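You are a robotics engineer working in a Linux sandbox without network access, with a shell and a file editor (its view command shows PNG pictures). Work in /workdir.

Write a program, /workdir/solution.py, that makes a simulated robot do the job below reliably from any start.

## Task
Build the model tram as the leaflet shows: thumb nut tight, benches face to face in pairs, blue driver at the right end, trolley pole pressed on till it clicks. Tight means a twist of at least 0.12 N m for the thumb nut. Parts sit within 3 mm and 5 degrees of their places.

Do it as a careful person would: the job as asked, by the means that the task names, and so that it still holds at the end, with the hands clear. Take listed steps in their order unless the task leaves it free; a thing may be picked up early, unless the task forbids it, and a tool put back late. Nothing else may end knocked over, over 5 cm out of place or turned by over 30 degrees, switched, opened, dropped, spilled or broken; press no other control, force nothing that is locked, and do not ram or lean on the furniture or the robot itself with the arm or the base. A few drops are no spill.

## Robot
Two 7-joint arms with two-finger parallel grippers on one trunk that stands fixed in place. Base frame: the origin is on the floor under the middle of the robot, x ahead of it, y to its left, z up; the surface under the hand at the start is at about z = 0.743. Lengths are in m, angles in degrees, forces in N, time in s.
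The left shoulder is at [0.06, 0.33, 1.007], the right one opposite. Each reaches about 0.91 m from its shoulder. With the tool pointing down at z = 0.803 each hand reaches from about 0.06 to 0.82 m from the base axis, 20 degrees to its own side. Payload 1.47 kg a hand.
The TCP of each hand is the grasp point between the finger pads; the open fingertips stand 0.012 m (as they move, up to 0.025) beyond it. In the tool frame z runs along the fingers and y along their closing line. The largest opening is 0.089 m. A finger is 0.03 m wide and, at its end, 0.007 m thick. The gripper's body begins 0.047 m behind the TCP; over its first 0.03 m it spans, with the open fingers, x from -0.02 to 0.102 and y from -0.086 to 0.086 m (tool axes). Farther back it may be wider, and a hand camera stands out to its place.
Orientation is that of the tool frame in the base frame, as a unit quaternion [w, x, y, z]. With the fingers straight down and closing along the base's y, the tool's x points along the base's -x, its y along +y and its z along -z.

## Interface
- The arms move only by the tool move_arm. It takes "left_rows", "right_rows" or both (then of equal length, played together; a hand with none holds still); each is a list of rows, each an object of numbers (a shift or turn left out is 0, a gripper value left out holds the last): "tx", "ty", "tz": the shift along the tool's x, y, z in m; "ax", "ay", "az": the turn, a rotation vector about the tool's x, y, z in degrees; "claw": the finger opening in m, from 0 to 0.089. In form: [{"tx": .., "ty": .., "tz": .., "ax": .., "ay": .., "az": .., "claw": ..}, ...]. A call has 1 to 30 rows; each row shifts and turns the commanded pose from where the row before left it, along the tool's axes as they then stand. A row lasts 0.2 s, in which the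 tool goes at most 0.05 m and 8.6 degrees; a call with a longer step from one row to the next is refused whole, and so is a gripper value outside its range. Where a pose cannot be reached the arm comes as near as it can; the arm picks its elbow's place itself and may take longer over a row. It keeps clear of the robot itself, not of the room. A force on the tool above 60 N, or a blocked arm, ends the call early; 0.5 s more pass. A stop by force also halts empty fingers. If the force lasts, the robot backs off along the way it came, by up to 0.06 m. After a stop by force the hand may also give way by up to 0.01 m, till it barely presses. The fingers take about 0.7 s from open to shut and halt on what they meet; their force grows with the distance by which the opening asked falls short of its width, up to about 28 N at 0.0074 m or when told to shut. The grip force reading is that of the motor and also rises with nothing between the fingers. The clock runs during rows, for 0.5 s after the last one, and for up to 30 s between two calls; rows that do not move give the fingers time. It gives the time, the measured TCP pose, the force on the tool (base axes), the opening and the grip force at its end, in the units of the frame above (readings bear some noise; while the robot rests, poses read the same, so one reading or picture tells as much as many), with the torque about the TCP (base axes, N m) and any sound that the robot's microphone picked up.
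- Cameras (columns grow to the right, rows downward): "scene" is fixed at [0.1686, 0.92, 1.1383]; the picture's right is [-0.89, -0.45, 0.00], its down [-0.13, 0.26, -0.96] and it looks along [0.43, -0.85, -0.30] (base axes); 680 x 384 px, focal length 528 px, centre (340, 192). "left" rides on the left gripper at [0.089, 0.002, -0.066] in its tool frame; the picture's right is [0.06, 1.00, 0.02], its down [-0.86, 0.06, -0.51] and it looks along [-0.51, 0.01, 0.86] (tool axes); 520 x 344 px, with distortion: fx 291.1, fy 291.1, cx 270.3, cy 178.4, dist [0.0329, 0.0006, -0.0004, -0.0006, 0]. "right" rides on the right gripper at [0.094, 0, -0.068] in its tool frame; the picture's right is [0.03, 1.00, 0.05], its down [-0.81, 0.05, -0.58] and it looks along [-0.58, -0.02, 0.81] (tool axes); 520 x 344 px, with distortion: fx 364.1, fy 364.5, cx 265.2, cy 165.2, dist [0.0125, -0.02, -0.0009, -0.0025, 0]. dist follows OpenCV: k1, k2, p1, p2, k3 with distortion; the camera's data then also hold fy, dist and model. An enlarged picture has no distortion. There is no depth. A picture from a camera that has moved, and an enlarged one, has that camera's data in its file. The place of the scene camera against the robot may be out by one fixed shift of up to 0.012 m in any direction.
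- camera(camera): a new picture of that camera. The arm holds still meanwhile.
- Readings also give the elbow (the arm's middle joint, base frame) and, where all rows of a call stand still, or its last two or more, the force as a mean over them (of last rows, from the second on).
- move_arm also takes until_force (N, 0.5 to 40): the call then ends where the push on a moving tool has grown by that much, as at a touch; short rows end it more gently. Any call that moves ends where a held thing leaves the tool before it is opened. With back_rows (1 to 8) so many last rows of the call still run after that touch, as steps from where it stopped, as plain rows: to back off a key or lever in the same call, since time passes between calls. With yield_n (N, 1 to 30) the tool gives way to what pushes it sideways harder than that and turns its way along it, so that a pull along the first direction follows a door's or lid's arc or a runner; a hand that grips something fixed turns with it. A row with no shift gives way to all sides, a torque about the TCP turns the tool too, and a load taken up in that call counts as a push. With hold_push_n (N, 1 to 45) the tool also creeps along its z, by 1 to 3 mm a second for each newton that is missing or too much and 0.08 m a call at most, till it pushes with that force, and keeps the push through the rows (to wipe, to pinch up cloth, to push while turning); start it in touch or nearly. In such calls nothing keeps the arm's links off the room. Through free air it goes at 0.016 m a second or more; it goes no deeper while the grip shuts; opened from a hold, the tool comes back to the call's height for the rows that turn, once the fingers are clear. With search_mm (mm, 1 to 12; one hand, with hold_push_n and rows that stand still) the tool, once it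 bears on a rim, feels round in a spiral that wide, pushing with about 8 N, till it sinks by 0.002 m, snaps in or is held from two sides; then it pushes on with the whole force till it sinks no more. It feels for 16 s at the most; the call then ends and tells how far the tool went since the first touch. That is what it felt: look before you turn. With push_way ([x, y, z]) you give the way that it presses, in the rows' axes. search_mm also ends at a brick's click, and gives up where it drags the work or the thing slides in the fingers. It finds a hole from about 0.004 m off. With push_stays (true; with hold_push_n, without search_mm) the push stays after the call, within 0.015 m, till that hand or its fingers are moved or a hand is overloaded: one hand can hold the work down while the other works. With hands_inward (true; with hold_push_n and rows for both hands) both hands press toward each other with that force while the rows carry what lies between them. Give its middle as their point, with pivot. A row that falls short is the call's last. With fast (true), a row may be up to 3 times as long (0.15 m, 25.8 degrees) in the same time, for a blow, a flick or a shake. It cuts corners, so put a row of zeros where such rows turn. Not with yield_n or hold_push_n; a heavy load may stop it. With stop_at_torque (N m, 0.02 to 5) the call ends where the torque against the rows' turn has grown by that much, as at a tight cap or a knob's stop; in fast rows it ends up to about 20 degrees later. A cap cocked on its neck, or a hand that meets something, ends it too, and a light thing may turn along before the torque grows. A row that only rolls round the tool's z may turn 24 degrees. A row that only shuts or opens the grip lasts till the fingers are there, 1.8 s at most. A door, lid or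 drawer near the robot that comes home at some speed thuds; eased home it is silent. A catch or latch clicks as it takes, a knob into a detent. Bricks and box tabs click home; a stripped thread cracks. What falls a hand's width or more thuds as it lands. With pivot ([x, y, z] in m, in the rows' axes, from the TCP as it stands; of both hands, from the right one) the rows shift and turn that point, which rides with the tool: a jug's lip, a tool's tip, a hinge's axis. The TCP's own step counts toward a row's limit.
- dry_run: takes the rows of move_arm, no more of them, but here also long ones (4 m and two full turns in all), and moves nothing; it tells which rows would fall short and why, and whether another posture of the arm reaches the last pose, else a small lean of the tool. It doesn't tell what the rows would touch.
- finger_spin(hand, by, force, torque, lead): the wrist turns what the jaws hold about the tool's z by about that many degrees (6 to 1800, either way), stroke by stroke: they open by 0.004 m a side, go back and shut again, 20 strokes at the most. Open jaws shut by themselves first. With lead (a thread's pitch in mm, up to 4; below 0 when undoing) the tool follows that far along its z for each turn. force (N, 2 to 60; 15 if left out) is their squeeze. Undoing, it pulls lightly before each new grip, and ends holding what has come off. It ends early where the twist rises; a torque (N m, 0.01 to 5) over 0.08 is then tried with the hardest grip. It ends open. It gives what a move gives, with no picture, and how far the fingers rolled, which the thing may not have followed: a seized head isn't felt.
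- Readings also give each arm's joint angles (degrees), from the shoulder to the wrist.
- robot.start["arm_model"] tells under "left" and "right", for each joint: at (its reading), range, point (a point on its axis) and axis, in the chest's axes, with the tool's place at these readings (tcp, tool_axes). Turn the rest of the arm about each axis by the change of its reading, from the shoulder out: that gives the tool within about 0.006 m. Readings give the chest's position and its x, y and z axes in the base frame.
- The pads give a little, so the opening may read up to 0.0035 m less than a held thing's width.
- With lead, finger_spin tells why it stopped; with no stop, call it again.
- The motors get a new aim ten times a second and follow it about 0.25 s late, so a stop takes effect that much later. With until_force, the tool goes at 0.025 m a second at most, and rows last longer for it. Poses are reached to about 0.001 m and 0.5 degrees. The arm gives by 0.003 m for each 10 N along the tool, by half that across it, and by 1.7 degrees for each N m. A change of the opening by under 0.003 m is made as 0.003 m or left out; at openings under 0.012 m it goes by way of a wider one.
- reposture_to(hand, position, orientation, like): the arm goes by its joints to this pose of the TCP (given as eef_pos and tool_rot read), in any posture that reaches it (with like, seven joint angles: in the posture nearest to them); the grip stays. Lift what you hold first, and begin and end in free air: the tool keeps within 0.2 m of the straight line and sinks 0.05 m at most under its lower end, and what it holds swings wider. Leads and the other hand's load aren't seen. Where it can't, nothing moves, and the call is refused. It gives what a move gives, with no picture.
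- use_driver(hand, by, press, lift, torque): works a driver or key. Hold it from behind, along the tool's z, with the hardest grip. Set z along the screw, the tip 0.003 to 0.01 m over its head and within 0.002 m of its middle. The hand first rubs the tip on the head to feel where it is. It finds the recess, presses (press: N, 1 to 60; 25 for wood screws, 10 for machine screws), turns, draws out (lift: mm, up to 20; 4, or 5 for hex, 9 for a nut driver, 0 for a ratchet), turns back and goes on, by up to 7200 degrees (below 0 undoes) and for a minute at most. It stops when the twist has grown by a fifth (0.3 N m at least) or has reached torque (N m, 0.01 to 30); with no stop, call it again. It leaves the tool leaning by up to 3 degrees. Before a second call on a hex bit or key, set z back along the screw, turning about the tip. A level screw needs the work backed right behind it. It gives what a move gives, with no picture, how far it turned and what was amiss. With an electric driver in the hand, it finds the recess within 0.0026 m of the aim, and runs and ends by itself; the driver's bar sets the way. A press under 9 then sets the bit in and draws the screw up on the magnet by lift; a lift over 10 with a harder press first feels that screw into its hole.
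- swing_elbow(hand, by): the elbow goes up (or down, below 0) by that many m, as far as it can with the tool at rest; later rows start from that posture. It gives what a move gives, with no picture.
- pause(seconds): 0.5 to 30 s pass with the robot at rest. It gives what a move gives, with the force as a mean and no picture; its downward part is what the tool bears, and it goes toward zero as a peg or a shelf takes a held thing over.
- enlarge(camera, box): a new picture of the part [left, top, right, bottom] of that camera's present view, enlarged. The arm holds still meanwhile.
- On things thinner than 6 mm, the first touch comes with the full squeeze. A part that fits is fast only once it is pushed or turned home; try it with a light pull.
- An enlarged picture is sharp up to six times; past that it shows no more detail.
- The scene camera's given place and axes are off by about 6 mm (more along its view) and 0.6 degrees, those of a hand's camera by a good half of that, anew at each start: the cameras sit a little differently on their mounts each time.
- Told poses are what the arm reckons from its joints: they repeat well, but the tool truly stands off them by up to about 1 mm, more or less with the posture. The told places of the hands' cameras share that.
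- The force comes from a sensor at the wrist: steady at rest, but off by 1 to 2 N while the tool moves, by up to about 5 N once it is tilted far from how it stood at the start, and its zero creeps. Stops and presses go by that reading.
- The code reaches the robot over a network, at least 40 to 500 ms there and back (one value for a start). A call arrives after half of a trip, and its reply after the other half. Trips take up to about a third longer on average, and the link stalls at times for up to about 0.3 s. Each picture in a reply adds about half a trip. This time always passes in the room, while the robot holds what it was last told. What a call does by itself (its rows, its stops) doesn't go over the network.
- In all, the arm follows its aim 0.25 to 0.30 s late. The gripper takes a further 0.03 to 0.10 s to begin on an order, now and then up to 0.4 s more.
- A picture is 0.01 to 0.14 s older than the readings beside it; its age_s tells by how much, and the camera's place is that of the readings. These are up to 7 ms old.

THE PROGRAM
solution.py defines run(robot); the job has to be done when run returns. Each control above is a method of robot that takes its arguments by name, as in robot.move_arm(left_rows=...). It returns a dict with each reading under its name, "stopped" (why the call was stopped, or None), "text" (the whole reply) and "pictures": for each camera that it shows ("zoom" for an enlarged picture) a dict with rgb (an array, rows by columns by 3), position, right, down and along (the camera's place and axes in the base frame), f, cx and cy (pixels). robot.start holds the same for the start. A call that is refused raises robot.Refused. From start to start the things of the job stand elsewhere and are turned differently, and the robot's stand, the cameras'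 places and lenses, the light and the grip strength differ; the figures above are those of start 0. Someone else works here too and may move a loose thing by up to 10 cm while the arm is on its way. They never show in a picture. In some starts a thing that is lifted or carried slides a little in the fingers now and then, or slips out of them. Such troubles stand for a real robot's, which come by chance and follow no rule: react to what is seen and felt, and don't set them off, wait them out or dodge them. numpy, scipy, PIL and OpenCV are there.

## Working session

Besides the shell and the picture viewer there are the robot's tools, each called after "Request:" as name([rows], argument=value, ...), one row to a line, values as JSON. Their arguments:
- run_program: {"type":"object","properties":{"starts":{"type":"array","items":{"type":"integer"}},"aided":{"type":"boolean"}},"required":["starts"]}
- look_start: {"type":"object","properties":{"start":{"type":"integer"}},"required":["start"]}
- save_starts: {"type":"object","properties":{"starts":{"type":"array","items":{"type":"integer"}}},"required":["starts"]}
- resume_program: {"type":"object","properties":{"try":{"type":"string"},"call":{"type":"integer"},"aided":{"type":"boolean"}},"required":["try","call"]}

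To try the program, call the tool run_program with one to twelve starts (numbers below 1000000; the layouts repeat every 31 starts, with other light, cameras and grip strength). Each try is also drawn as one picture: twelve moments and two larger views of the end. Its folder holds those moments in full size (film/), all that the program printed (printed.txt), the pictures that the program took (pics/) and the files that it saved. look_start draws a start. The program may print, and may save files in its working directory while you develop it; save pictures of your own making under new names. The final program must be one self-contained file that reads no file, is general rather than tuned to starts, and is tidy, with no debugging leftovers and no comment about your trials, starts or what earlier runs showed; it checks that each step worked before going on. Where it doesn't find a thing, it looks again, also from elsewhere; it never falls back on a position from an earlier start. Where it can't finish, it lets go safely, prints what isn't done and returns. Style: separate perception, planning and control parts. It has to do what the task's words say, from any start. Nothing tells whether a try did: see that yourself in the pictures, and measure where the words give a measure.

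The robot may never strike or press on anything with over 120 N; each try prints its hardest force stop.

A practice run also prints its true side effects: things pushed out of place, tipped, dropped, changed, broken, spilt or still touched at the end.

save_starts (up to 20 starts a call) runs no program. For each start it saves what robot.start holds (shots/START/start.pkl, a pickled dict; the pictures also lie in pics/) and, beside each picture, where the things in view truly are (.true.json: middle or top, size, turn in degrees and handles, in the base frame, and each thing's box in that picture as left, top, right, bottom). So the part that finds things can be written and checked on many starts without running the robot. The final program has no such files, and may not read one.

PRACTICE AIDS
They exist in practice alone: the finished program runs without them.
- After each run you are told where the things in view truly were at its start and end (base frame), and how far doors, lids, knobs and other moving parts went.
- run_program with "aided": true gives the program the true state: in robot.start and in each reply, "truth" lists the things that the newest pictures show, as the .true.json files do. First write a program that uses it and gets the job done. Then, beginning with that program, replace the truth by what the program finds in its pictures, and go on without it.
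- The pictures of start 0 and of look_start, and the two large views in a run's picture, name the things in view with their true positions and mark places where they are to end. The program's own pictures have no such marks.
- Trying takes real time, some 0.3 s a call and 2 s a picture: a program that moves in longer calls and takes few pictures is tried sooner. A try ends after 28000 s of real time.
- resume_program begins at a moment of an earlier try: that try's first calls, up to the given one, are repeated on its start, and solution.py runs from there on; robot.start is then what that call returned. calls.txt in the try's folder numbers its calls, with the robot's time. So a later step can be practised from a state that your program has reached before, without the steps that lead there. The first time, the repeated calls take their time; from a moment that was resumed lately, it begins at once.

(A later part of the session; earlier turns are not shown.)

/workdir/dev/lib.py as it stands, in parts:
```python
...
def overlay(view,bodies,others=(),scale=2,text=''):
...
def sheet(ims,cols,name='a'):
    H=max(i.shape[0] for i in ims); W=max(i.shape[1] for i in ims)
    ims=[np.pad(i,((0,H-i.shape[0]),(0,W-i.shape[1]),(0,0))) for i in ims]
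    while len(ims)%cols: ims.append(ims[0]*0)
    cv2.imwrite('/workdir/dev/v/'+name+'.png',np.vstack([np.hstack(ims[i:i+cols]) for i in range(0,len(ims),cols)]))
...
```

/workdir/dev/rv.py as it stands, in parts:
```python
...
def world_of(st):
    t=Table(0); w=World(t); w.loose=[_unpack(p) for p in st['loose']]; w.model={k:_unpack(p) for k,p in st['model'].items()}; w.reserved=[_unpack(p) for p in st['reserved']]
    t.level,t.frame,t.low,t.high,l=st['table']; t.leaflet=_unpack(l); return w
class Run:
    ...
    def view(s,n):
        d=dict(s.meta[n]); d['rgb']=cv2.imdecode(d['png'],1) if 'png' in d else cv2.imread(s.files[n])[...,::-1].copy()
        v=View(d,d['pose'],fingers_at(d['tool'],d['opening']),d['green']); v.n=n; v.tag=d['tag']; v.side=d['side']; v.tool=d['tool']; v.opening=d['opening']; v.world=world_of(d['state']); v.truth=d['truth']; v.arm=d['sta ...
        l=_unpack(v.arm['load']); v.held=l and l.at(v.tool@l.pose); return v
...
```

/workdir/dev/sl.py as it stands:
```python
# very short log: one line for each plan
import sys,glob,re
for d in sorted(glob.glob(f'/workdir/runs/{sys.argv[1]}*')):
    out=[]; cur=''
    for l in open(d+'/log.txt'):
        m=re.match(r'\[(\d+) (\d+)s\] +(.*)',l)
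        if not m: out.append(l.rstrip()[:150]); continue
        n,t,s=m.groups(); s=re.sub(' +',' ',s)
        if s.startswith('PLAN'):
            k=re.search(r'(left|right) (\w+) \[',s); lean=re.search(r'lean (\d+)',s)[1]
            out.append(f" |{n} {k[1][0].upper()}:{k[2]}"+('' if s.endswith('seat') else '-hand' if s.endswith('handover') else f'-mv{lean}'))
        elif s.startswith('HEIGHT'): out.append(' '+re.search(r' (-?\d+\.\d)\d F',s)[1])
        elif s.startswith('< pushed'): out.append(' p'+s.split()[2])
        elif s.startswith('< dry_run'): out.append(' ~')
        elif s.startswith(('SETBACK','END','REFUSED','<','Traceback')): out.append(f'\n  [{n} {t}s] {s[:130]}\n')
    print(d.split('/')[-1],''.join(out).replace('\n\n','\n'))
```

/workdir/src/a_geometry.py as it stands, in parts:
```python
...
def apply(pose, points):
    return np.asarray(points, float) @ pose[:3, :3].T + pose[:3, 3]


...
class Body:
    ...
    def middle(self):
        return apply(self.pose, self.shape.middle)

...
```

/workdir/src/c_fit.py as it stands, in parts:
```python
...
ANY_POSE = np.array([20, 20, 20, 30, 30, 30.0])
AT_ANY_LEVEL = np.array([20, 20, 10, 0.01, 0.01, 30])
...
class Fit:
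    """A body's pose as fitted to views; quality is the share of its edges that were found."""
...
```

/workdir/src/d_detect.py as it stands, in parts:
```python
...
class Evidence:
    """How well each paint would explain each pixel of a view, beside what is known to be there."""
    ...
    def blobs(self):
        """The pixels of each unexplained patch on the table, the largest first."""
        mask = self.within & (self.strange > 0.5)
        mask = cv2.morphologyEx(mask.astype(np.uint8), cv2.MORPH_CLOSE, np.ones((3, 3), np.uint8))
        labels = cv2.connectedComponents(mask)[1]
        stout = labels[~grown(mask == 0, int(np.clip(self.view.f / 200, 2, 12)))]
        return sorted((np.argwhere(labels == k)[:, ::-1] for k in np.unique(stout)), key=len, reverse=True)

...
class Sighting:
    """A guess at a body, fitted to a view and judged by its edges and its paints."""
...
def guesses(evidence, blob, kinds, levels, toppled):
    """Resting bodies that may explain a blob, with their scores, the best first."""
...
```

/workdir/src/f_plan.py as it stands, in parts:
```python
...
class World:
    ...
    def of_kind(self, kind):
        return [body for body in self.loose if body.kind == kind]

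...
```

Request:
run_program(starts=[35,36,37,8,9,10,11,12], aided=true)

```text
start 35: the program ran to its end; ended at 2032 s after 1195 calls; force stops 0; side effects: none; picture: runs/036_start35/film.png
truly, at the start (base frame, m): cobbled plinth middle [0.609, -0.003, 0.772], turned 78.0 degrees; wheelset middle [0.758, 0.323, 0.751], turned 158.0 degrees; wheelset middle [0.481, -0.239, 0.751], turned 98.0 degrees; tram truck middle [0.428, 0.285, 0.753], turned -99.0 degrees; tram floor middle [0.41, 0.018, 0.744], turned -90.0 degrees; tram bench middle [0.371, -0.391, 0.754], turned -167.0 degrees; tram bench middle [0.486, -0.074, 0.754], turned -1.0 degrees; tram bench middle [0.614, -0.362, 0.754], turned -112.0 degrees; tram bench middle [0.478, -0.412, 0.754], turned 168.0 degrees; driver figure middle [0.436, -0.196, 0.76], turned 121.0 degrees; passenger figure middle [0.554, 0.479, 0.76], turned 165.0 degrees; tram side middle [0.531, 0.309, 0.772], turned -97.0 degrees; tram side middle [0.575, 0.304, 0.772], turned 83.0 degrees; tram cab middle [0.524, -0.315, 0.768], turned 172.0 degrees; tram cab middle [0.681, -0.192, 0.768], turned 55.0 degrees; tram roof middle [0.666, 0.43, 0.755], turned -69.0 degrees
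truly, at the end (base frame, m): cobbled plinth middle [0.611, -0.001, 0.772], turned 77.0 degrees; wheelset middle [0.619, 0.03, 0.768], turned -103.0 degrees; wheelset middle [0.605, -0.033, 0.768], turned 77.0 degrees; tram truck middle [0.611, -0.001, 0.777], turned -103.0 degrees; tram floor middle [0.611, -0.001, 0.788], turned 77.0 degrees; tram bench middle [0.616, 0.022, 0.801], turned 77.0 degrees; driver figure middle [0.628, 0.07, 0.806], turned -160.0 degrees; tram side middle [0.631, -0.006, 0.815], turned 77.0 degrees; tram side middle [0.59, 0.004, 0.815], turned -103.0 degrees; tram cab middle [0.633, 0.091, 0.815], turned 77.0 degrees; tram cab middle [0.589, -0.094, 0.815], turned -103.0 degrees; tram roof middle [0.611, -0.002, 0.852], turned -103.0 degrees; destination box middle [0.633, 0.089, 0.853], turned -103.0 degrees; destination box middle [0.59, -0.093, 0.853], turned -103.0 degrees; thumb nut middle [0.611, -0.001, 0.798], turned -96.0 degrees; trolley pole middle [0.605, -0.027, 0.885], turned 76.0 degrees
Setback: the right arm has no way to its goal
Setback: the right arm has no way to its goal
Setback: the right arm has no way to its goal
Setback: the right arm has no way to its goal
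Setback: the right arm has no way to its goal
Setback: the right arm has no way to its goal
Setback: the right arm has no way to its goal
Setback: the right arm has no way to its goal
Setback: the right arm has no way to its goal
Setback: the right arm has no way to its goal
Setback: the right arm has no way to its goal
Setback: the right arm has no way to its goal
Setback: the right arm has no way to its goal
Setback: the right arm has no way to its goal
The tram is built.

start 36: the program ran to its end; ended at 1603 s after 904 calls; force stops 0; side effects: none; picture: runs/036_start36/film.png
truly, at the start (base frame, m): cobbled plinth middle [0.622, 0.175, 0.766], turned 16.0 degrees; wheelset middle [0.563, -0.242, 0.745], turned -34.0 degrees; wheelset middle [0.368, 0.369, 0.745], turned 51.0 degrees; tram truck middle [0.614, 0.349, 0.747], turned 143.0 degrees; tram floor middle [0.435, 0.317, 0.738], turned -102.0 degrees; tram bench middle [0.505, 0.048, 0.748], turned 38.0 degrees; tram bench middle [0.469, -0.072, 0.748], turned -99.0 degrees; tram bench middle [0.406, -0.106, 0.748], turned 158.0 degrees; tram bench middle [0.8, -0.073, 0.748], turned -26.0 degrees; driver figure middle [0.486, -0.124, 0.753], turned 92.0 degrees; passenger figure middle [0.681, -0.251, 0.753], turned 93.0 degrees; tram side middle [0.556, 0.509, 0.766], turned -97.0 degrees; tram side middle [0.6, 0.504, 0.766], turned 83.0 degrees; tram cab middle [0.616, -0.031, 0.762], turned 88.0 degrees; tram cab middle [0.459, -0.264, 0.762], turned 111.0 degrees; tram roof middle [0.583, 0.663, 0.749], turned 6.0 degrees
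truly, at the end (base frame, m): cobbled plinth middle [0.635, 0.168, 0.766], turned 1.0 degrees; wheelset middle [0.603, 0.168, 0.762], turned 1.0 degrees; tram truck middle [0.635, 0.168, 0.771], turned -179.0 degrees; tram floor middle [0.635, 0.168, 0.782], turned -179.0 degrees; tram side middle [0.635, 0.147, 0.809], turned 1.0 degrees; tram side middle [0.635, 0.19, 0.809], turned -179.0 degrees; tram roof middle [0.634, 0.168, 0.846], turned 1.0 degrees; destination box middle [0.539, 0.167, 0.847], turned -179.0 degrees; destination box middle [0.727, 0.169, 0.847], turned 1.0 degrees; trolley pole middle [0.608, 0.166, 0.878], turned 4.0 degrees; wheel rest middle [0.412, 0.551, 0.738], turned -106.0 degrees; wall holder middle [0.578, 0.507, 0.738], turned -97.0 degrees
Setback: the wheelset is not where it was
Setback: the floor slipped out of the fingers
Setback: the right arm was stopped: stopped in row 12 (right hand): the arm was blocked (forearm on something outside); the commanded pose is now the measured one
The tram is built.

start 37: the program ran to its end; ended at 2409 s after 1131 calls; force stops 0; side effects: none; picture: runs/036_start37/film.png
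truly, at the start (base frame, m): cobbled plinth middle [0.671, 0.017, 0.779], turned 129.0 degrees; wheelset middle [0.553, -0.327, 0.758], turned 141.0 degrees; wheelset middle [0.466, -0.238, 0.758], turned -96.0 degrees; tram truck middle [0.486, 0.225, 0.76], turned -45.0 degrees; tram floor middle [0.453, 0.041, 0.751], turned -96.0 degrees; tram bench middle [0.551, -0.418, 0.761], turned 98.0 degrees; tram bench middle [0.613, 0.443, 0.761], turned 123.0 degrees; tram bench middle [0.521, -0.279, 0.761], turned -100.0 degrees; tram bench middle [0.441, -0.186, 0.761], turned -87.0 degrees; driver figure middle [0.686, -0.25, 0.766], turned -170.0 degrees; passenger figure middle [0.403, -0.264, 0.766], turned 9.0 degrees; tram side middle [0.599, 0.271, 0.779], turned -89.0 degrees; tram side middle [0.643, 0.272, 0.779], turned 91.0 degrees; tram cab middle [0.562, -0.208, 0.775], turned -32.0 degrees; tram cab middle [0.5, -0.368, 0.775], turned -26.0 degrees; tram roof middle [0.734, 0.31, 0.762], turned -91.0 degrees
truly, at the end (base frame, m): cobbled plinth middle [0.585, -0.02, 0.779], turned 44.0 degrees; tram truck middle [0.586, -0.02, 0.784], turned 44.0 degrees; tram floor middle [0.586, -0.02, 0.795], turned -137.0 degrees; tram bench middle [0.547, -0.057, 0.808], turned 44.0 degrees; driver figure middle [0.639, 0.03, 0.813], turned -161.0 degrees; passenger figure middle [0.532, -0.07, 0.813], turned -146.0 degrees; tram side middle [0.6, -0.035, 0.822], turned 44.0 degrees; tram side middle [0.571, -0.005, 0.822], turned -136.0 degrees; tram cab middle [0.655, 0.046, 0.822], turned 44.0 degrees; tram cab middle [0.517, -0.086, 0.822], turned -137.0 degrees; tram roof middle [0.585, -0.021, 0.859], turned 44.0 degrees; destination box middle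 [0.654, 0.044, 0.86], turned 44.0 degrees; destination box middle [0.517, -0.086, 0.86], turned -136.0 degrees; trolley pole middle [0.664, -0.382, 0.754], turned -60.0 degrees; wheel rest middle [0.497, 0.353, 0.751], turned -81.0 degrees; wall holder middle [0.62, 0.272, 0.751], turned -89.0 degrees
Setback: the nut lies a little differently
Setback: the near side slid too far in the fingers
Setback: the right arm was stopped: stopped in row 11 (right hand): the held thing left the tool; the commanded pose is now the measured one
Setback: the cab slipped out of the fingers
Setback: the roof slipped out of the fingers
Setback: the pole is not where it was
Setback: the pole is not where it was
Setback: the pole is not where it was
Giving up: no pole can be reached
Not done: trolley pole

start 8: the program ran to its end; ended at 1727 s after 1125 calls; force stops 0; side effects: none; picture: runs/036_start8/film.png
truly, at the start (base frame, m): cobbled plinth middle [0.59, -0.205, 0.763], turned 158.0 degrees; wheelset middle [0.396, 0.449, 0.742], turned -43.0 degrees; wheelset middle [0.597, -0.314, 0.742], turned -90.0 degrees; tram truck middle [0.731, 0.101, 0.744], turned 148.0 degrees; tram floor middle [0.389, -0.026, 0.735], turned 87.0 degrees; tram bench middle [0.392, -0.346, 0.745], turned 85.0 degrees; tram bench middle [0.347, -0.272, 0.745], turned -10.0 degrees; tram bench middle [0.566, 0.406, 0.745], turned 13.0 degrees; tram bench middle [0.321, -0.437, 0.745], turned -2.0 degrees; driver figure middle [0.389, -0.235, 0.751], turned -39.0 degrees; passenger figure middle [0.494, -0.303, 0.751], turned 163.0 degrees; tram side middle [0.509, 0.247, 0.763], turned -86.0 degrees; tram side middle [0.553, 0.249, 0.763], turned 94.0 degrees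; tram cab middle [0.694, -0.044, 0.759], turned 103.0 degrees; tram cab middle [0.427, -0.485, 0.759], turned -60.0 degrees; tram roof middle [0.73, 0.246, 0.746], turned -27.0 degrees
truly, at the end (base frame, m): cobbled plinth middle [0.524, -0.082, 0.763], turned 82.0 degrees; wheelset middle [0.528, -0.05, 0.759], turned -98.0 degrees; tram truck middle [0.525, -0.081, 0.768], turned -98.0 degrees; tram floor middle [0.525, -0.081, 0.779], turned -98.0 degrees; tram bench middle [0.521, -0.105, 0.792], turned -98.0 degrees; tram bench middle [0.517, -0.135, 0.792], turned 82.0 degrees; tram bench middle [0.528, -0.058, 0.792], turned 82.0 degrees; tram bench middle [0.391, -0.109, 0.739], turned 0.0 degrees; driver figure middle [0.389, -0.235, 0.751], turned -39.0 degrees; passenger figure middle [0.494, -0.303, 0.751], turned 163.0 degrees; tram side middle [0.509, 0.247, 0.763], turned -86.0 degrees; tram side middle [0.553, 0.249, 0.763], turned 94.0 degrees; tram cab middle [0.694, -0.044, 0.759], turned 103.0 degrees; tram cab middle [0.427, -0.485, 0.759], turned -60.0 degrees; tram roof middle [0.73, 0.246, 0.746], turned -27.0 degrees; destination box middle [0.681, -0.121, 0.739], turned -30.0 degrees
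Setback: the right camera could not be calibrated
Setback: the right camera could not be calibrated
Setback: the right camera could not be calibrated
Setback: the right camera could not be calibrated
Setback: the truck slipped out of the fingers
Setback: the bench slipped out of the fingers
Setback: the bench slipped out of the fingers
Giving up: a step keeps failing
Not done: bench 4, driver, passenger, near side, far side, right cab, left cab, roof, right destination box, left destination box, trolley pole

start 9: the program ran to its end; ended at 1659 s after 924 calls; force stops 0; side effects: none; picture: runs/036_start9/film.png
truly, at the start (base frame, m): cobbled plinth middle [0.675, 0.028, 0.774], turned -67.0 degrees; wheelset middle [0.626, 0.481, 0.753], turned 134.0 degrees; wheelset middle [0.698, -0.14, 0.753], turned 84.0 degrees; tram truck middle [0.473, 0.267, 0.755], turned 110.0 degrees; tram floor middle [0.477, 0.033, 0.746], turned -96.0 degrees; tram bench middle [0.516, -0.109, 0.757], turned -1.0 degrees; tram bench middle [0.547, 0.053, 0.757], turned 84.0 degrees; tram bench middle [0.817, 0.109, 0.757], turned 151.0 degrees; tram bench middle [0.598, -0.323, 0.757], turned -51.0 degrees; driver figure middle [0.501, -0.264, 0.762], turned 16.0 degrees; passenger figure middle [0.616, -0.232, 0.762], turned -21.0 degrees; tram side middle [0.56, 0.347, 0.774], turned -96.0 degrees; tram side middle [0.603, 0.342, 0.774], turned 84.0 degrees; tram cab middle [0.84, -0.212, 0.77], turned 178.0 degrees; tram cab middle [0.572, -0.093, 0.77], turned 137.0 degrees; tram roof middle [0.784, 0.46, 0.758], turned 146.0 degrees
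truly, at the end (base frame, m): cobbled plinth middle [0.603, 0.099, 0.774], turned -98.0 degrees; wheelset middle [0.608, 0.131, 0.77], turned -98.0 degrees; wheelset middle [0.6, 0.067, 0.77], turned -98.0 degrees; tram truck middle [0.604, 0.099, 0.779], turned -98.0 degrees; tram floor middle [0.604, 0.099, 0.79], turned 82.0 degrees; tram bench middle [0.607, 0.123, 0.804], turned 82.0 degrees; tram bench middle [0.611, 0.152, 0.804], turned -98.0 degrees; tram bench middle [0.597, 0.046, 0.804], turned 82.0 degrees; driver figure middle [0.595, 0.026, 0.809], turned -85.0 degrees; passenger figure middle [0.614, 0.172, 0.809], turned 126.0 degrees; tram side middle [0.583, 0.101, 0.817], turned -97.0 degrees; tram side middle [0.625, 0.096, 0.817], turned 83.0 degrees; tram cab middle [0.616, 0.193, 0.817], turned 82.0 degrees; tram cab middle [0.592, 0.004, 0.817], turned -98.0 degrees; tram roof middle [0.605, 0.099, 0.855], turned -97.0 degrees; destination box middle [0.617, 0.193, 0.856], turned -97.0 degrees
The tram is built.

start 10: the program ran to its end; ended at 665 s after 382 calls; force stops 0; side effects: none; picture: runs/036_start10/film.png
truly, at the start (base frame, m): cobbled plinth middle [0.666, 0.202, 0.762], turned 152.0 degrees; wheelset middle [0.4, 0.547, 0.741], turned -131.0 degrees; wheelset middle [0.449, 0.426, 0.741], turned -53.0 degrees; tram truck middle [0.525, 0.414, 0.743], turned 92.0 degrees; tram floor middle [0.462, 0.149, 0.734], turned -90.0 degrees; tram bench middle [0.557, -0.045, 0.745], turned -112.0 degrees; tram bench middle [0.583, -0.218, 0.745], turned 21.0 degrees; tram bench middle [0.498, -0.099, 0.745], turned 50.0 degrees; tram bench middle [0.689, -0.068, 0.745], turned -143.0 degrees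; driver figure middle [0.537, -0.188, 0.75], turned 57.0 degrees; passenger figure middle [0.474, -0.166, 0.75], turned -28.0 degrees; tram side middle [0.586, 0.482, 0.762], turned -82.0 degrees; tram side middle [0.63, 0.488, 0.762], turned 98.0 degrees; tram cab middle [0.634, -0.171, 0.758], turned 127.0 degrees; tram cab middle [0.664, -0.013, 0.758], turned 75.0 degrees; tram roof middle [0.717, 0.478, 0.746], turned 93.0 degrees
truly, at the end (base frame, m): cobbled plinth middle [0.52, 0.079, 0.762], turned 92.0 degrees; wheelset middle [0.4, 0.547, 0.741], turned -131.0 degrees; wheelset middle [0.522, 0.048, 0.758], turned 92.0 degrees; tram truck middle [0.525, 0.414, 0.743], turned 92.0 degrees; tram floor middle [0.72, -0.321, 0.734], turned -90.0 degrees; tram bench middle [0.6, -0.123, 0.745], turned 90.0 degrees; tram bench middle [0.583, -0.218, 0.745], turned 21.0 degrees; tram bench middle [0.498, -0.099, 0.745], turned 50.0 degrees; tram bench middle [0.689, -0.068, 0.745], turned -143.0 degrees; driver figure middle [0.537, -0.188, 0.75], turned 57.0 degrees; passenger figure middle [0.474, -0.166, 0.75], turned -28.0 degrees; tram side middle [0.586, 0.482, 0.762], turned -82.0 degrees; tram side middle [0.63, 0.488, 0.762], turned 98.0 degrees; tram cab middle [0.634, -0.171, 0.758], turned 127.0 degrees; tram cab middle [0.664, -0.013, 0.758], turned 75.0 degrees; tram roof middle [0.717, 0.478, 0.746], turned 93.0 degrees
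Setback: the wheelset slipped out of the fingers
Giving up: no wheelset can be found
Not done: right wheelset, truck, floor, thumb nut, bench 1, bench 2, bench 3, bench 4, driver, passenger, near side, far side, right cab, left cab, roof, right destination box, left destination box, trolley pole

start 11: the program ran to its end; ended at 1715 s after 1127 calls; force stops 0; side effects: none; picture: runs/036_start11/film.png
truly, at the start (base frame, m): cobbled plinth middle [0.661, -0.146, 0.768], turned 98.0 degrees; wheelset middle [0.365, -0.242, 0.747], turned -113.0 degrees; wheelset middle [0.521, -0.374, 0.747], turned 23.0 degrees; tram truck middle [0.53, -0.07, 0.749], turned 114.0 degrees; tram floor middle [0.435, -0.044, 0.74], turned -94.0 degrees; tram bench middle [0.595, 0.1, 0.75], turned 85.0 degrees; tram bench middle [0.835, -0.314, 0.75], turned -3.0 degrees; tram bench middle [0.514, 0.399, 0.75], turned 129.0 degrees; tram bench middle [0.433, -0.268, 0.75], turned -36.0 degrees; driver figure middle [0.499, -0.528, 0.756], turned -61.0 degrees; passenger figure middle [0.421, -0.196, 0.756], turned 29.0 degrees; tram side middle [0.525, 0.206, 0.768], turned -94.0 degrees; tram side middle [0.569, 0.203, 0.768], turned 86.0 degrees; tram cab middle [0.532, -0.435, 0.764], turned 134.0 degrees; tram cab middle [0.484, -0.287, 0.764], turned -47.0 degrees; tram roof middle [0.679, 0.12, 0.751], turned -102.0 degrees
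truly, at the end (base frame, m): cobbled plinth middle [0.666, -0.146, 0.768], turned 97.0 degrees; tram truck middle [0.666, -0.146, 0.773], turned 97.0 degrees; tram floor middle [0.666, -0.146, 0.784], turned -83.0 degrees; tram bench middle [0.673, -0.2, 0.797], turned 97.0 degrees; tram bench middle [0.659, -0.092, 0.797], turned -83.0 degrees; tram bench middle [0.663, -0.123, 0.797], turned 97.0 degrees; tram bench middle [0.669, -0.17, 0.797], turned -83.0 degrees; driver figure middle [0.657, -0.073, 0.803], turned 12.0 degrees; tram side middle [0.591, 0.071, 0.771], turned -158.0 degrees; tram side middle [0.569, 0.203, 0.768], turned 86.0 degrees; tram cab middle [0.532, -0.435, 0.764], turned 134.0 degrees; tram cab middle [0.484, -0.287, 0.764], turned -47.0 degrees; tram roof middle [0.679, 0.12, 0.751], turned -102.0 degrees; destination box middle [0.361, -0.017, 0.744], turned 90.0 degrees; wheel rest middle [0.452, 0.292, 0.74], turned -125.0 degrees; wall holder middle [0.547, 0.205, 0.74], turned -94.0 degrees
Setback: the bench slipped out of the fingers
Setback: the side slipped out of the fingers
Setback: the side is not where it was
Setback: the side is not where it was
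Setback: the side is not where it was
Setback: the side is not where it was
Setback: the side is not where it was
Setback: the side is not where it was
Setback: the side is not where it was
Setback: the side is not where it was
Setback: the side is not where it was
Setback: the side is not where it was
Setback: the side is not where it was
Setback: the side is not where it was
Setback: the side is not where it was
Setback: the side is not where it was
Setback: the side is not where it was
Setback: the side is not where it was
Setback: the side is not where it was
Setback: the side is not where it was
Setback: the side is not where it was
Giving up: a step keeps failing
Not done: near side, far side, right cab, left cab, roof, right destination box, left destination box, trolley pole

start 12: the program ran to its end; ended at 1589 s after 951 calls; force stops 0; side effects: none; picture: runs/036_start12/film.png
truly, at the start (base frame, m): cobbled plinth middle [0.686, 0.079, 0.769], turned 46.0 degrees; wheelset middle [0.65, 0.568, 0.748], turned -168.0 degrees; wheelset middle [0.533, -0.181, 0.748], turned -125.0 degrees; tram truck middle [0.635, 0.294, 0.75], turned 6.0 degrees; tram floor middle [0.493, 0.127, 0.741], turned -93.0 degrees; tram bench middle [0.48, -0.243, 0.751], turned -39.0 degrees; tram bench middle [0.571, -0.157, 0.751], turned -58.0 degrees; tram bench middle [0.624, -0.405, 0.751], turned 17.0 degrees; tram bench middle [0.6, -0.114, 0.751], turned 142.0 degrees; driver figure middle [0.565, -0.336, 0.757], turned 21.0 degrees; passenger figure middle [0.538, -0.415, 0.757], turned -22.0 degrees; tram side middle [0.571, 0.433, 0.769], turned -93.0 degrees; tram side middle [0.615, 0.431, 0.769], turned 87.0 degrees; tram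 cab middle [0.512, -0.109, 0.765], turned -85.0 degrees; tram cab middle [0.518, -0.307, 0.765], turned 1.0 degrees; tram roof middle [0.798, 0.39, 0.752], turned 2.0 degrees
truly, at the end (base frame, m): cobbled plinth middle [0.62, 0.06, 0.769], turned 76.0 degrees; wheelset middle [0.613, 0.028, 0.765], turned -103.0 degrees; wheelset middle [0.628, 0.091, 0.765], turned -103.0 degrees; tram truck middle [0.621, 0.06, 0.774], turned 76.0 degrees; tram floor middle [0.621, 0.06, 0.785], turned -104.0 degrees; tram bench middle [0.626, 0.083, 0.798], turned 77.0 degrees; tram bench middle [0.615, 0.036, 0.798], turned -103.0 degrees; tram bench middle [0.53, 0.239, 0.745], turned -90.0 degrees; tram bench middle [0.609, 0.007, 0.798], turned 76.0 degrees; driver figure middle [0.565, -0.336, 0.757], turned 21.0 degrees; passenger figure middle [0.538, -0.415, 0.757], turned -22.0 degrees; tram side middle [0.571, 0.433, 0.769], turned -93.0 degrees; tram side middle [0.615, 0.431, 0.769], turned 87.0 degrees; tram cab middle [0.512, -0.109, 0.765], turned -85.0 degrees; tram cab middle [0.518, -0.307, 0.765], turned 1.0 degrees; tram roof middle [0.798, 0.39, 0.752], turned 2.0 degrees
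Setback: the truck slipped out of the fingers
Setback: the bench slipped out of the fingers
Setback: the right arm fell short
Setback: the bench slipped out of the fingers
Setback: the bench 3 met something above its place
Setback: the bench slipped out of the fingers
Setback: the bench is not where it was
Setback: the bench slipped out of the fingers
Giving up: a step keeps failing
Not done: bench 3, bench 4, driver, passenger, near side, far side, right cab, left cab, roof, right destination box, left destination box, trolley pole
```

```bash
cd /workdir; python3 dev/sl.py 036 | grep -v "no way to its goal\|side is not where" | cut -c1-420 | sed 's/ ~ ~\( ~\)*/ ~~/g'
```

```text
036_start10  |182 R:floor-mv0 |203 R:bench-mv0 |220 L:plinth-mv0 |240 L:wheelset
  [255 450s] < move_arm stopped in row 7 (left hand): the held thing left the tool; the commanded pose is now the measured one
  [255 450s] SETBACK the wheelset slipped out of the fingers 1
 |276 L:wheelset 1.2
  [382 665s] END real 552 cpu 57 elbow -0.4539

036_start11  |188 R:wheelset 0.7 |212 R:wheelset-mv0 |230 R:wheelset 0.7 |255 R:truck -0.6 |276 R:floor -0.1 |297 R:nut 6.2 6.2 |396 R:bench 0.3 |421 R:bench 0.2 |445 L:bench-mv0 |465 R:bench 0.2 |500 R:bench-mv15
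  [515 767s] < move_arm heard: thud | stopped in row 8 (right hand): the held thing left the tool; the commanded pose is now the measured one
  [515 767s] SETBACK the bench slipped out of the fingers 1
 |525 R:bench 0.2 |552 R:driver -0.6 |578 R:passenger -0.3 |615 R:side
  [630 939s] < move_arm stopped in row 15 (right hand): the held thing left the tool; the commanded pose is now the measured one
  [630 939s] SETBACK the side slipped out of the fingers 1
 |722 R:side
 |747 R:side
 |905 R:side
 |1045 R:side
  [1127 1715s] END real 1593 cpu 141 elbow -0.465

036_start12  |156 L:plinth-mv0 |176 L:wheelset 1.0 |201 R:wheelset-mv0 |222 R:wheelset 0.7 |245 L:truck-mv15 |267 L:truck
  [278 457s] < move_arm stopped in row 7 (left hand): the held thing left the tool; the commanded pose is now the measured one
  [278 457s] SETBACK the truck slipped out of the fingers 1
 |287 L:truck -0.4 |309 L:floor 19.6 0.5 |334 R:nut 6.1 6.1 |439 R:bench 0.6 |466 R:bench 0.5 |492 R:bench
  [504 845s] < move_arm stopped in row 8 (right hand): the held thing left the tool; the commanded pose is now the measured one
  [504 845s] SETBACK the bench slipped out of the fingers 1
 |526 R:bench 0.9
  [550 922s] < move_arm right hand out of reach, approached as far as the arm can: row 3 (row 3: the arm is stretched; short by 0.012 m and 0.0
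  [550 922s] SETBACK the right arm fell short 1
  [553 924s] REFUSED reposture_to it found no way there; nothing moved
 |567 R:bench-mv3 |586 R:bench-mv0 |603 L:bench-mv0 |623 L:bench-mv0 |645 R:bench-mv0
  [660 1118s] < move_arm stopped in row 14 (right hand): the held thing left the tool; the commanded pose is now the measured one
  [660 1118s] SETBACK the bench slipped out of the fingers 1
 |682 R:bench-mv0 |699 L:bench
  [720 1224s] SETBACK the bench 3 met something above its place 1
  [722 1227s] < move_arm heard: thud | stopped in row 10 (left hand): the held thing left the tool; the commanded pose is now the measured one
  [722 1227s] SETBACK the bench 3 met something above its place 2
 |753 L:bench-mv1
  [760 1290s] SETBACK the bench is not where it was 1
 |786 L:bench-mv1 |803 L:bench-mv0
  [814 1374s] < move_arm heard: thud | stopped in row 4 (left hand): the held thing left the tool; the commanded pose is now the measured one
  [814 1374s] SETBACK the bench slipped out of the fingers 1
 |831 L:bench-mv1 |848 L:bench-mv0 |864 L:bench-mv0 |881 L:bench-mv0 |898 L:bench-mv0 |914 L:bench-mv0 |931 L:bench-mv0
  [951 1589s] END real 1517 cpu 97 elbow -0.491

036_start35  |140 R:wheelset 1.1 |163 L:wheelset 0.7 |191 L:truck -0.5 |212 L:floor -0.0 |235 L:nut 11.3 6.4 6.4 |338 R:bench -0.2 |364 R:bench -0.0 |390 L:bench 0.4 |418 R:bench 0.2 |446 L:driver -1.1 |474 L:passenger -0.7 |510 L:side -0.0 |535 L:side -0.7 |558 R:cab
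 |589 R:cab
 |615 R:cab
 |642 R:cab
 |668 R:cab
 |693 R:cab
 |720 R:cab
 |745 R:cab
 |769 R:cab
 |793 R:cab
 |818 R:cab
 |846 R:cab
 |871 R:cab
 |896 R:cab
 |921 R:cab-mv0 |937 L:cab -0.2 |965 R:cab -0.0 |996 L:roof 0.3 |1022 R:box-mv0 |1042 L:box -0.9 |1076 R:box -0.9 |1115 R:pole-mv8 |1133 R:pole-hand 7.9
  [1179 2002s] < move_arm heard: snap | stopped in row 11 (left hand): the force on the tool changed by as much as was asked; the commanded pose 
 -0.3 p1
  [1195 2032s] END real 2106 cpu 106 elbow -0.4978

036_start36  |130 L:wheelset 1.2 |153 R:wheelset-mv0
  [160 267s] SETBACK the wheelset is not where it was 1
 |175 L:wheelset 1.0 |203 L:truck -1.4 |224 L:floor
  [235 395s] < move_arm stopped in row 7 (left hand): the held thing left the tool; the commanded pose is now the measured one
  [235 395s] SETBACK the floor slipped out of the fingers 1
 |245 L:floor 0.4 |266 R:nut-mv0 |287 L:nut 6.1 6.1 |388 L:bench 0.6 |412 L:bench -0.3 |436 L:bench 0.9 |462 R:bench-mv30 |483 L:bench -0.0 |514 L:driver -0.4 |538 R:passenger 0.0 |582 L:side -0.5 |609 L:side -0.2 |633 L:cab -0.5 |659 R:cab -0.4 |688 L:roof 0.1 |713 L:box -0.8 |737 L:box-mv15 |754 L:box -0.7 |790 R:pole-mv7 |810 R:pole-hand
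  [814 1428s] < move_arm the right forearm leant on something, up to 26 N | stops so far: 1 | stopped in row 12 (right hand): the arm was blocke
  [814 1428s] SETBACK the right arm was stopped: stopped in row 12 (right hand): the arm was blocked (forearm on something outside); the command
  [816 1430s] < move_arm the right forearm leant on something, up to 9 N | stops so far: 1
 |836 R:pole-hand 2.0 p10 p17 p24 p1 p24 p31
  [894 1582s] < move_arm heard: snap | stops so far: 1
 p38 p1
  [904 1603s] END real 1828 cpu 77 elbow -0.4211

036_start37  |180 L:plinth-mv0 |197 R:wheelset-mv0 |219 R:wheelset 1.2 |244 R:wheelset-mv0 |262 R:wheelset 0.3 |286 L:truck -0.2 |311 L:floor -0.2 |332 R:nut
  [339 678s] SETBACK the nut lies a little differently 1
 |339 R:nut 6.3 6.3 |509 L:bench 0.5 |537 R:bench -0.2 |566 R:bench 0.2 |592 R:bench -0.4 |616 R:driver 0.4 |640 L:passenger -0.7 |679 L:side
  [692 1496s] SETBACK the near side slid too far in the fingers 1
 |719 L:side -0.2 |744 L:side -0.3 |768 R:cab -0.6 |796 R:cab
  [800 1729s] REFUSED reposture_to it found no way there; nothing moved
  [810 1750s] < move_arm stopped in row 11 (right hand): the held thing left the tool; the commanded pose is now the measured one
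  [810 1750s] SETBACK the right arm was stopped: stopped in row 11 (right hand): the held thing left the tool; the commanded pose is now the mea
  [812 1754s] SETBACK the right arm was stopped: stopped in row 11 (right hand): the held thing left the tool; the commanded pose is now the mea
 |860 R:cab-mv47 |880 L:cab -0.6 |907 L:roof
  [920 1980s] < move_arm stopped in row 7 (left hand): the held thing left the tool; the commanded pose is now the measured one
  [920 1980s] SETBACK the roof slipped out of the fingers 1
 |937 L:roof-mv0 |954 L:roof 0.0 |976 R:box 0.0 |1004 L:box-mv45 |1026 L:box -0.1
  [1067 2282s] SETBACK the pole is not where it was 1
  [1085 2317s] SETBACK the pole is not where it was 1
  [1105 2355s] SETBACK the pole is not where it was 1
  [1131 2409s] END real 2560 cpu 107 elbow -0.469

036_start8 
  [56 88s] SETBACK the right camera could not be calibrated 1
  [107 163s] SETBACK the right camera could not be calibrated 1
  [160 242s] SETBACK the right camera could not be calibrated 1
  [211 317s] SETBACK the right camera could not be calibrated 1
 |369 R:box-mv0 |387 R:plinth-mv0 |404 R:wheelset 0.8 |428 L:wheelset 0.7 |456 L:truck-mv15
  [468 703s] < move_arm stopped in row 5 (left hand): the held thing left the tool; the commanded pose is now the measured one
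  [468 703s] SETBACK the truck slipped out of the fingers 1
 |487 L:truck
  [499 749s] REFUSED reposture_to it found no way there; nothing moved
 -0.5 |511 L:floor 18.9 0.1 |540 R:nut 6.2 6.2 |641 L:bench 0.1 |674 R:bench 0.0 |703 L:bench 0.1 |733 R:bench
  [748 1158s] < move_arm stopped in row 4 (right hand): the held thing left the tool; the commanded pose is now the measured one
  [748 1158s] SETBACK the bench slipped out of the fingers 1
 |768 L:bench-mv1 |788 R:bench-mv0 |808 R:bench-mv0 |824 R:bench-mv0
  [835 1286s] < move_arm stopped in row 10 (right hand): the held thing left the tool; the commanded pose is now the measured one
  [835 1286s] SETBACK the bench slipped out of the fingers 1
 |851 L:bench-mv0 |871 L:bench-mv0 |888 L:bench-mv0 |905 L:bench-mv0 |922 L:bench-mv0 |939 L:bench-mv0 |956 L:bench-mv0 |973 L:bench-mv0 |990 L:bench-mv0 |1007 L:bench-mv0 |1024 L:bench-mv0 |1041 R:bench-mv0 |1066 L:bench-mv0 |1087 L:bench-mv0 |1105 L:bench-mv0
  [1125 1727s] END real 1630 cpu 105 elbow -0.4961

036_start9  |136 L:bench-mv0 |152 L:plinth-mv0 |168 L:wheelset 1.1 |197 R:wheelset 1.4 |227 L:truck -0.3 |254 L:floor 18.5 -0.1 |281 R:nut 6.2 6.2 |388 L:bench 0.2 |413 L:bench 0.1 |439 R:bench -0.2 |468 L:bench-mv30 |489 L:bench 0.0 |516 R:driver -0.4 |548 R:passenger-mv0 |569 L:passenger -0.6 |608 L:side -0.2 |632 L:side -0.0 |655 R:cab -0.3 |685 R:cab-mv30 |707 L:cab -0.8 |740 L:roof-mv0 |758 L:roof 0.3 |785 L:box
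  [914 1638s] < move_arm heard: snap | stopped in row 11 (left hand): the force on the tool changed by as much as was asked; the commanded pose 
 -0.0 p1
  [924 1659s] END real 1775 cpu 72 elbow -0.4821
```

```bash
cd /workdir/dev; grep "note\|SETB\|PLAN" ../runs/036_start10/log.txt | cut -c1-90 | sed -n '1,200p' | grep -v "bench\|cab\|box" ; python3 - <<'E'
from rv import *
R=Run('036_start10')
p=np.array([400,547,741.])
print([(n,m['tag'],round(m['f'])) for n,m in R.meta.items() if n>60 and (lambda l: abs(l[0]/l[2]*m['f']+m['cx']-260)<260 and abs(l[1]/l[2]*m['f']+m['cy']-172)<172)(apply(inv(m['pose']),p))])
E
```

```text
[89 151s]     note plinth [666. 203. 762.] 152 [-0. -0.  1.]
[90 151s]     note floor [462. 149. 734.] 90 [-0.  0.  1.]
[93 151s]     note peg [ 751. -160.  737.] 38 [-0. -0.  1.]
[97 151s]     note passenger [ 475. -166.  750.] 9 [-0. -0.  1.]
[98 151s]     note nut [554. -96. 737.] 17 [ 0. -0.  1.]
[99 151s]     note pole [798. -32. 738.] 150 [ 0.16  0.99 -0.  ]
[104 176s]     note rack [606. 485. 735.] 98 [-0. -0.  1.]
[104 176s]     note side [628. 488. 762.] 98 [-0. -0.  1.]
[104 176s]     note side [585. 482. 762.] -82 [0. 0. 1.]
[105 176s]     note roof [715. 478. 746.] 93 [-0. -0.  1.]
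[106 176s]     note truck [524. 414. 743.] 92 [-0. -0.  1.]
[112 189s]     note tray [463. 519. 733.] 66 [-0.  0.  1.]
[113 189s]     note wheelset [448. 426. 741.] 128 [-0. -0.  1.]
[124 207s]     note driver [ 537. -188.  750.] -15 [ 0. -0.  1.]
[182 309s] PLAN None right floor [462. 149. 734.] cost 5.2 w58 lean 0 [ 720. -320.  730.]
[201 347s]     note floor [ 720. -320.  734.] 90 [-0.  0.  1.]
[220 384s] PLAN None left plinth [666. 203. 762.] cost 0.6 w20 lean 0 [520.  80. 730.]
[238 419s]     note plinth [520.  80. 762.] 92 [0. 0. 1.]
[240 422s] PLAN left wheelset left wheelset [448. 426. 741.] cost 0.0 w52 lean 0 seat
[255 450s] SETBACK the wheelset slipped out of the fingers 1
[266 466s]     note wheelset [550. 271. 741.] 142 [0. 0. 1.]
[276 483s] PLAN left wheelset left wheelset [550. 271. 741.] cost 0.0 w52 lean 0 seat
[(111, 'scan', 338), (112, 'scan', 1261), (140, 'scan', 338), (144, 'scan', 338), (270, 'scan', 338), (275, 'scan', 338), (311, 'scan', 338), (338, 'scan', 338), (342, 'scan', 338)]
```

```bash
cd /workdir/dev; python3 rv.py 036_start10 111 112 140 144 270 275
```

```text
(no output)
```

View /workdir/dev/v/a.png

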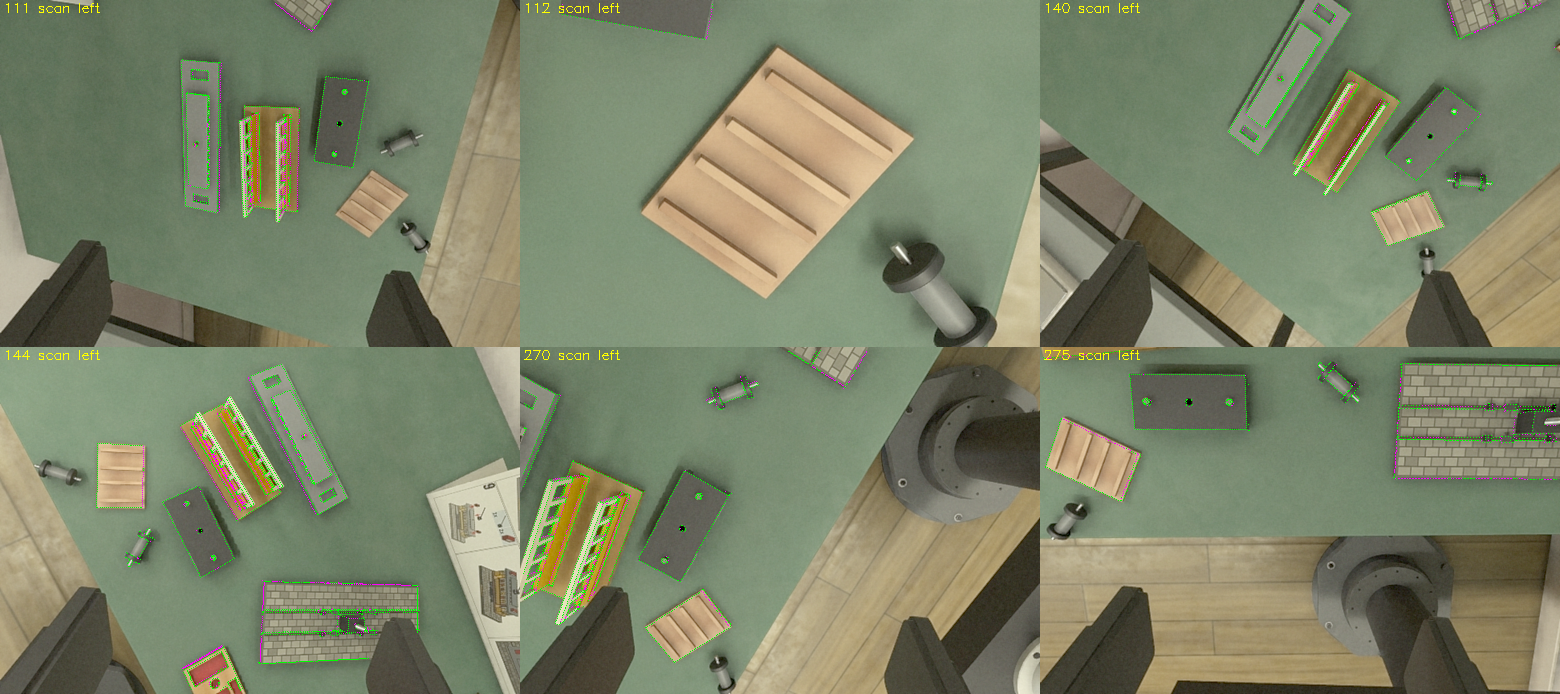

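```bash
cd /workdir/dev; grep "_calibrate\|CAL" ../runs/036_start8/log.txt | cut -c1-110 | awk 'NR<=12 || (NR>48 && NR%2==0)'; python3 - <<'E'
from rv import *
R=Run('036_start8'); ims=[]
fl=world_of(R.states[min(R.states)]).of_kind('floor')[0]
for n in [n for n,m in R.meta.items() if m['tag']=='_calibrate'][:6]:
    v=R.view(n); f=Fit(Fit(fl,[v],freedom=AT_ANY_LEVEL,reach=14).body,[v],freedom=ANY_POSE,reach=2); ims.append(overlay(v,[f.body],scale=1,text=f'{n} {f.quality:.2f}'))
sheet(ims,3)
E
```

```text
[41 70s]     fit _calibrate floor q=0.39 n=1115 [ -4.61  13.04 -15.12   0.    -0.     0.09]
[41 70s]     fit _calibrate floor q=0.48 n=1112 [-0.6   0.44 -0.22  7.47 -3.27 -0.01]
[44 74s]     fit _calibrate floor q=0.48 n=965 [  5.39  -2.15 -11.3    0.     0.     0.09]
[44 74s]     fit _calibrate floor q=0.49 n=960 [-0.42  0.63 -1.06  0.88  0.71  0.27]
[47 77s]     fit _calibrate floor q=0.52 n=1025 [ -2.32  12.31 -15.94   0.    -0.     0.07]
[47 77s]     fit _calibrate floor q=0.54 n=969 [-0.1  -0.02  0.73  1.71 -1.4  -0.02]
[50 80s]     fit _calibrate floor q=0.44 n=1136 [ 6.31 -0.09 -2.96  0.   -0.    0.18]
[50 80s]     fit _calibrate floor q=0.44 n=1132 [ 0.33  0.57  1.36  1.65 -0.82  0.05]
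[53 84s]     fit _calibrate floor q=0.39 n=1125 [ -1.34  -9.91 -12.76   0.     0.    -0.07]
[53 84s]     fit _calibrate floor q=0.42 n=1186 [ 0.24  0.07  0.31  3.27 -0.51 -0.12]
[56 88s]     fit _calibrate floor q=0.45 n=835 [ 7.83 -0.08 -7.81 -0.    0.   -0.09]
[56 88s]     fit _calibrate floor q=0.48 n=865 [ 0.26 -0.7  -1.29 -4.13  1.11  0.01]
[251 380s]     fit _calibrate floor q=0.91 n=1023 [ 0.01  0.08  0.49 -0.57  0.09  0.01]
[254 383s]     fit _calibrate floor q=0.86 n=1137 [-0.12  0.04 -0.11 -0.04  0.36  0.03]
[257 388s]     fit _calibrate floor q=0.88 n=903 [-0.03  0.1   0.09 -0.17  0.33 -0.07]
[262 395s]     fit _calibrate floor q=0.80 n=895 [-0.48 -0.76 -1.34 -0.4   1.6   0.1 ]
[265 399s]     fit _calibrate floor q=0.91 n=1051 [ 0.    0.06 -0.04 -0.13  0.67  0.  ]
[268 402s]     fit _calibrate floor q=0.97 n=1146 [ 0.09  0.04 -0.13 -0.14 -0.25 -0.06]
[275 415s]     fit _calibrate floor q=0.91 n=1021 [-1.09  3.68 -3.28 -0.   -0.    0.2 ]
[280 422s]     fit _calibrate floor q=0.86 n=1133 [-0.17  2.95  0.97  0.    0.   -0.12]
[283 425s]     fit _calibrate floor q=0.88 n=974 [ 3.08  1.08 -1.57 -0.   -0.    0.14]
[286 429s]     fit _calibrate floor q=0.76 n=943 [ 3.32 -0.3   1.33  0.   -0.   -0.12]
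[289 433s]     fit _calibrate floor q=0.91 n=1043 [ 1.18 -3.75 -1.2   0.    0.    0.1 ]
[292 436s]     fit _calibrate floor q=0.91 n=1133 [-0.44 -2.94  0.77 -0.   -0.   -0.05]
[292 436s] CAL left 731.24 [ 2.47 -1.13 -1.26  0.14  0.17  0.54]
```

View /workdir/dev/v/a.png

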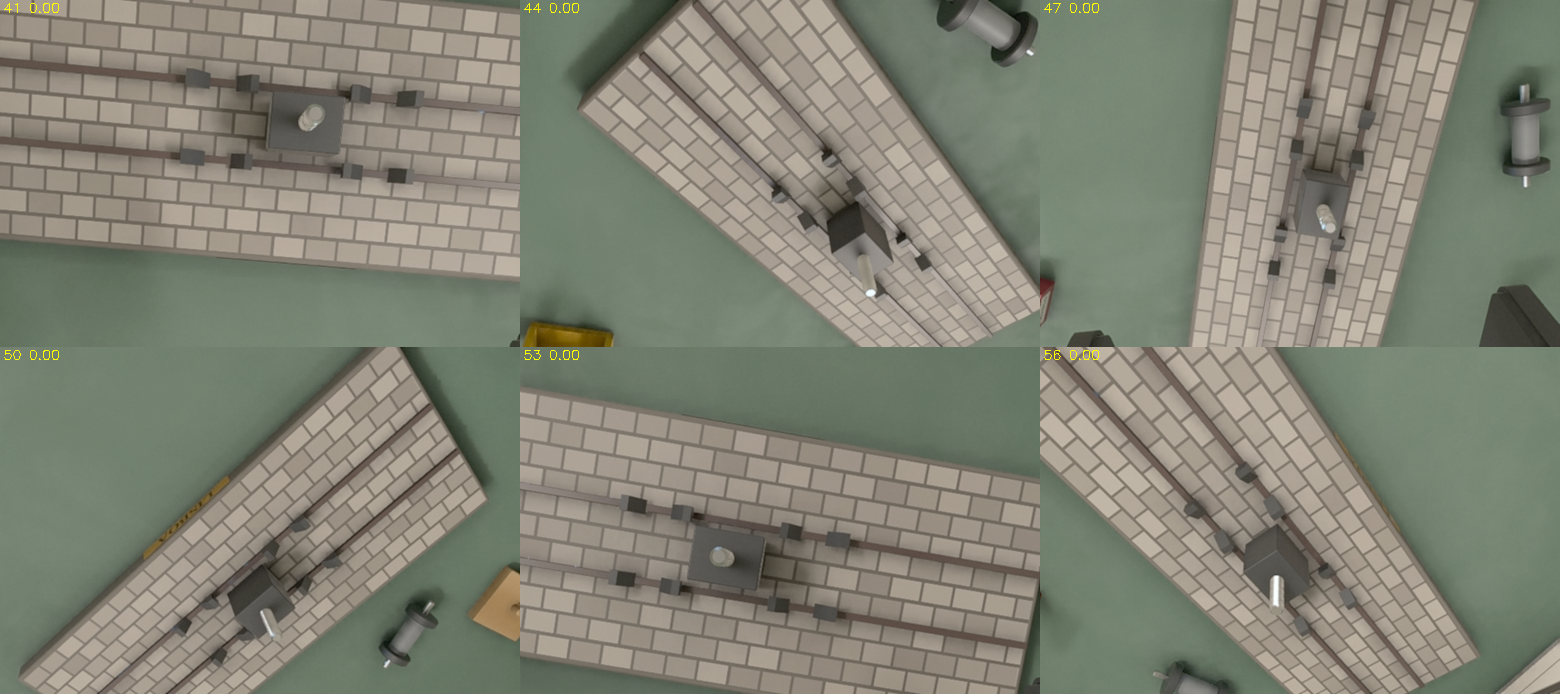

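```bash
cd /workdir/dev; cat > /tmp/e.py <<'E'
from rv import *
ims=[]
for name in ('036_start8','036_start10','036_start11','036_start12','036_start37'):
  R=Run(name); out=[]
  for n in [n for n,m in R.meta.items() if m['tag']=='get_bearings'][:6]:
    v=R.view(n); ev=Evidence(v,[]); S=[Sighting(ev,b,AT_ANY_LEVEL) for blob in ev.blobs() for _,b in guesses(ev,blob,['floor'],[743],False)[:1]]
    out+=[(round(s.score,2),round(float(s.paints),2),round(s.fit.quality,2),round(s.shown,2),*s.body.middle[:2].round()) for s in S if s.score>0.5]
    if name=='036_start8': ims.append(overlay(v,[s.body for s in S if s.score>.5],scale=1,text=str(n)))
  print(name); print(np.array(sorted(out)[::-1][:5]))
sheet(ims,3)
E
python3 - < /tmp/e.py
```

```text
036_start8
[[   0.95    0.98    0.92    0.34  386.    -26.  ]
 [   0.94    0.98    0.89    0.67  388.    -26.  ]
 [   0.94    0.96    0.93    0.65  386.    -30.  ]
 [   0.63    0.6     0.65    1.    612.   -192.  ]
 [   0.6     0.77    0.44    0.48  514.    286.  ]]
036_start10
[[  0.98   0.98   0.97   0.99 463.   148.  ]
 [  0.98   0.98   0.97   0.93 465.   150.  ]
 [  0.95   0.97   0.92   0.64 459.   148.  ]
 [  0.65   0.65   0.65   0.95 665.   161.  ]
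 [  0.61   0.61   0.6    1.   716.   470.  ]]
036_start11
[[  0.96   0.96   0.96   0.39 433.   -45.  ]
 [  0.95   0.97   0.94   1.   437.   -45.  ]
 [  0.9    0.9    0.91   0.62 435.   -44.  ]
 [  0.56   0.64   0.47   0.56 562.   248.  ]
 [  0.54   0.59   0.48   0.22 410.   227.  ]]
036_start12
[[  0.97   0.99   0.96   0.78 496.   124.  ]
 [  0.97   0.98   0.96   1.   491.   128.  ]
 [  0.95   0.98   0.92   0.93 493.   131.  ]
 [  0.55   0.48   0.61   0.92 688.   102.  ]
 [  0.5    0.38   0.63   1.   653.    92.  ]]
036_start37
[[  0.98   0.99   0.97   0.32 450.    43.  ]
 [  0.96   0.99   0.93   0.83 457.    39.  ]
 [  0.95   0.99   0.92   1.   452.    44.  ]
 [  0.67   0.74   0.59   0.4  743.   331.  ]
 [  0.61   0.72   0.51   0.39 753.   303.  ]]
```

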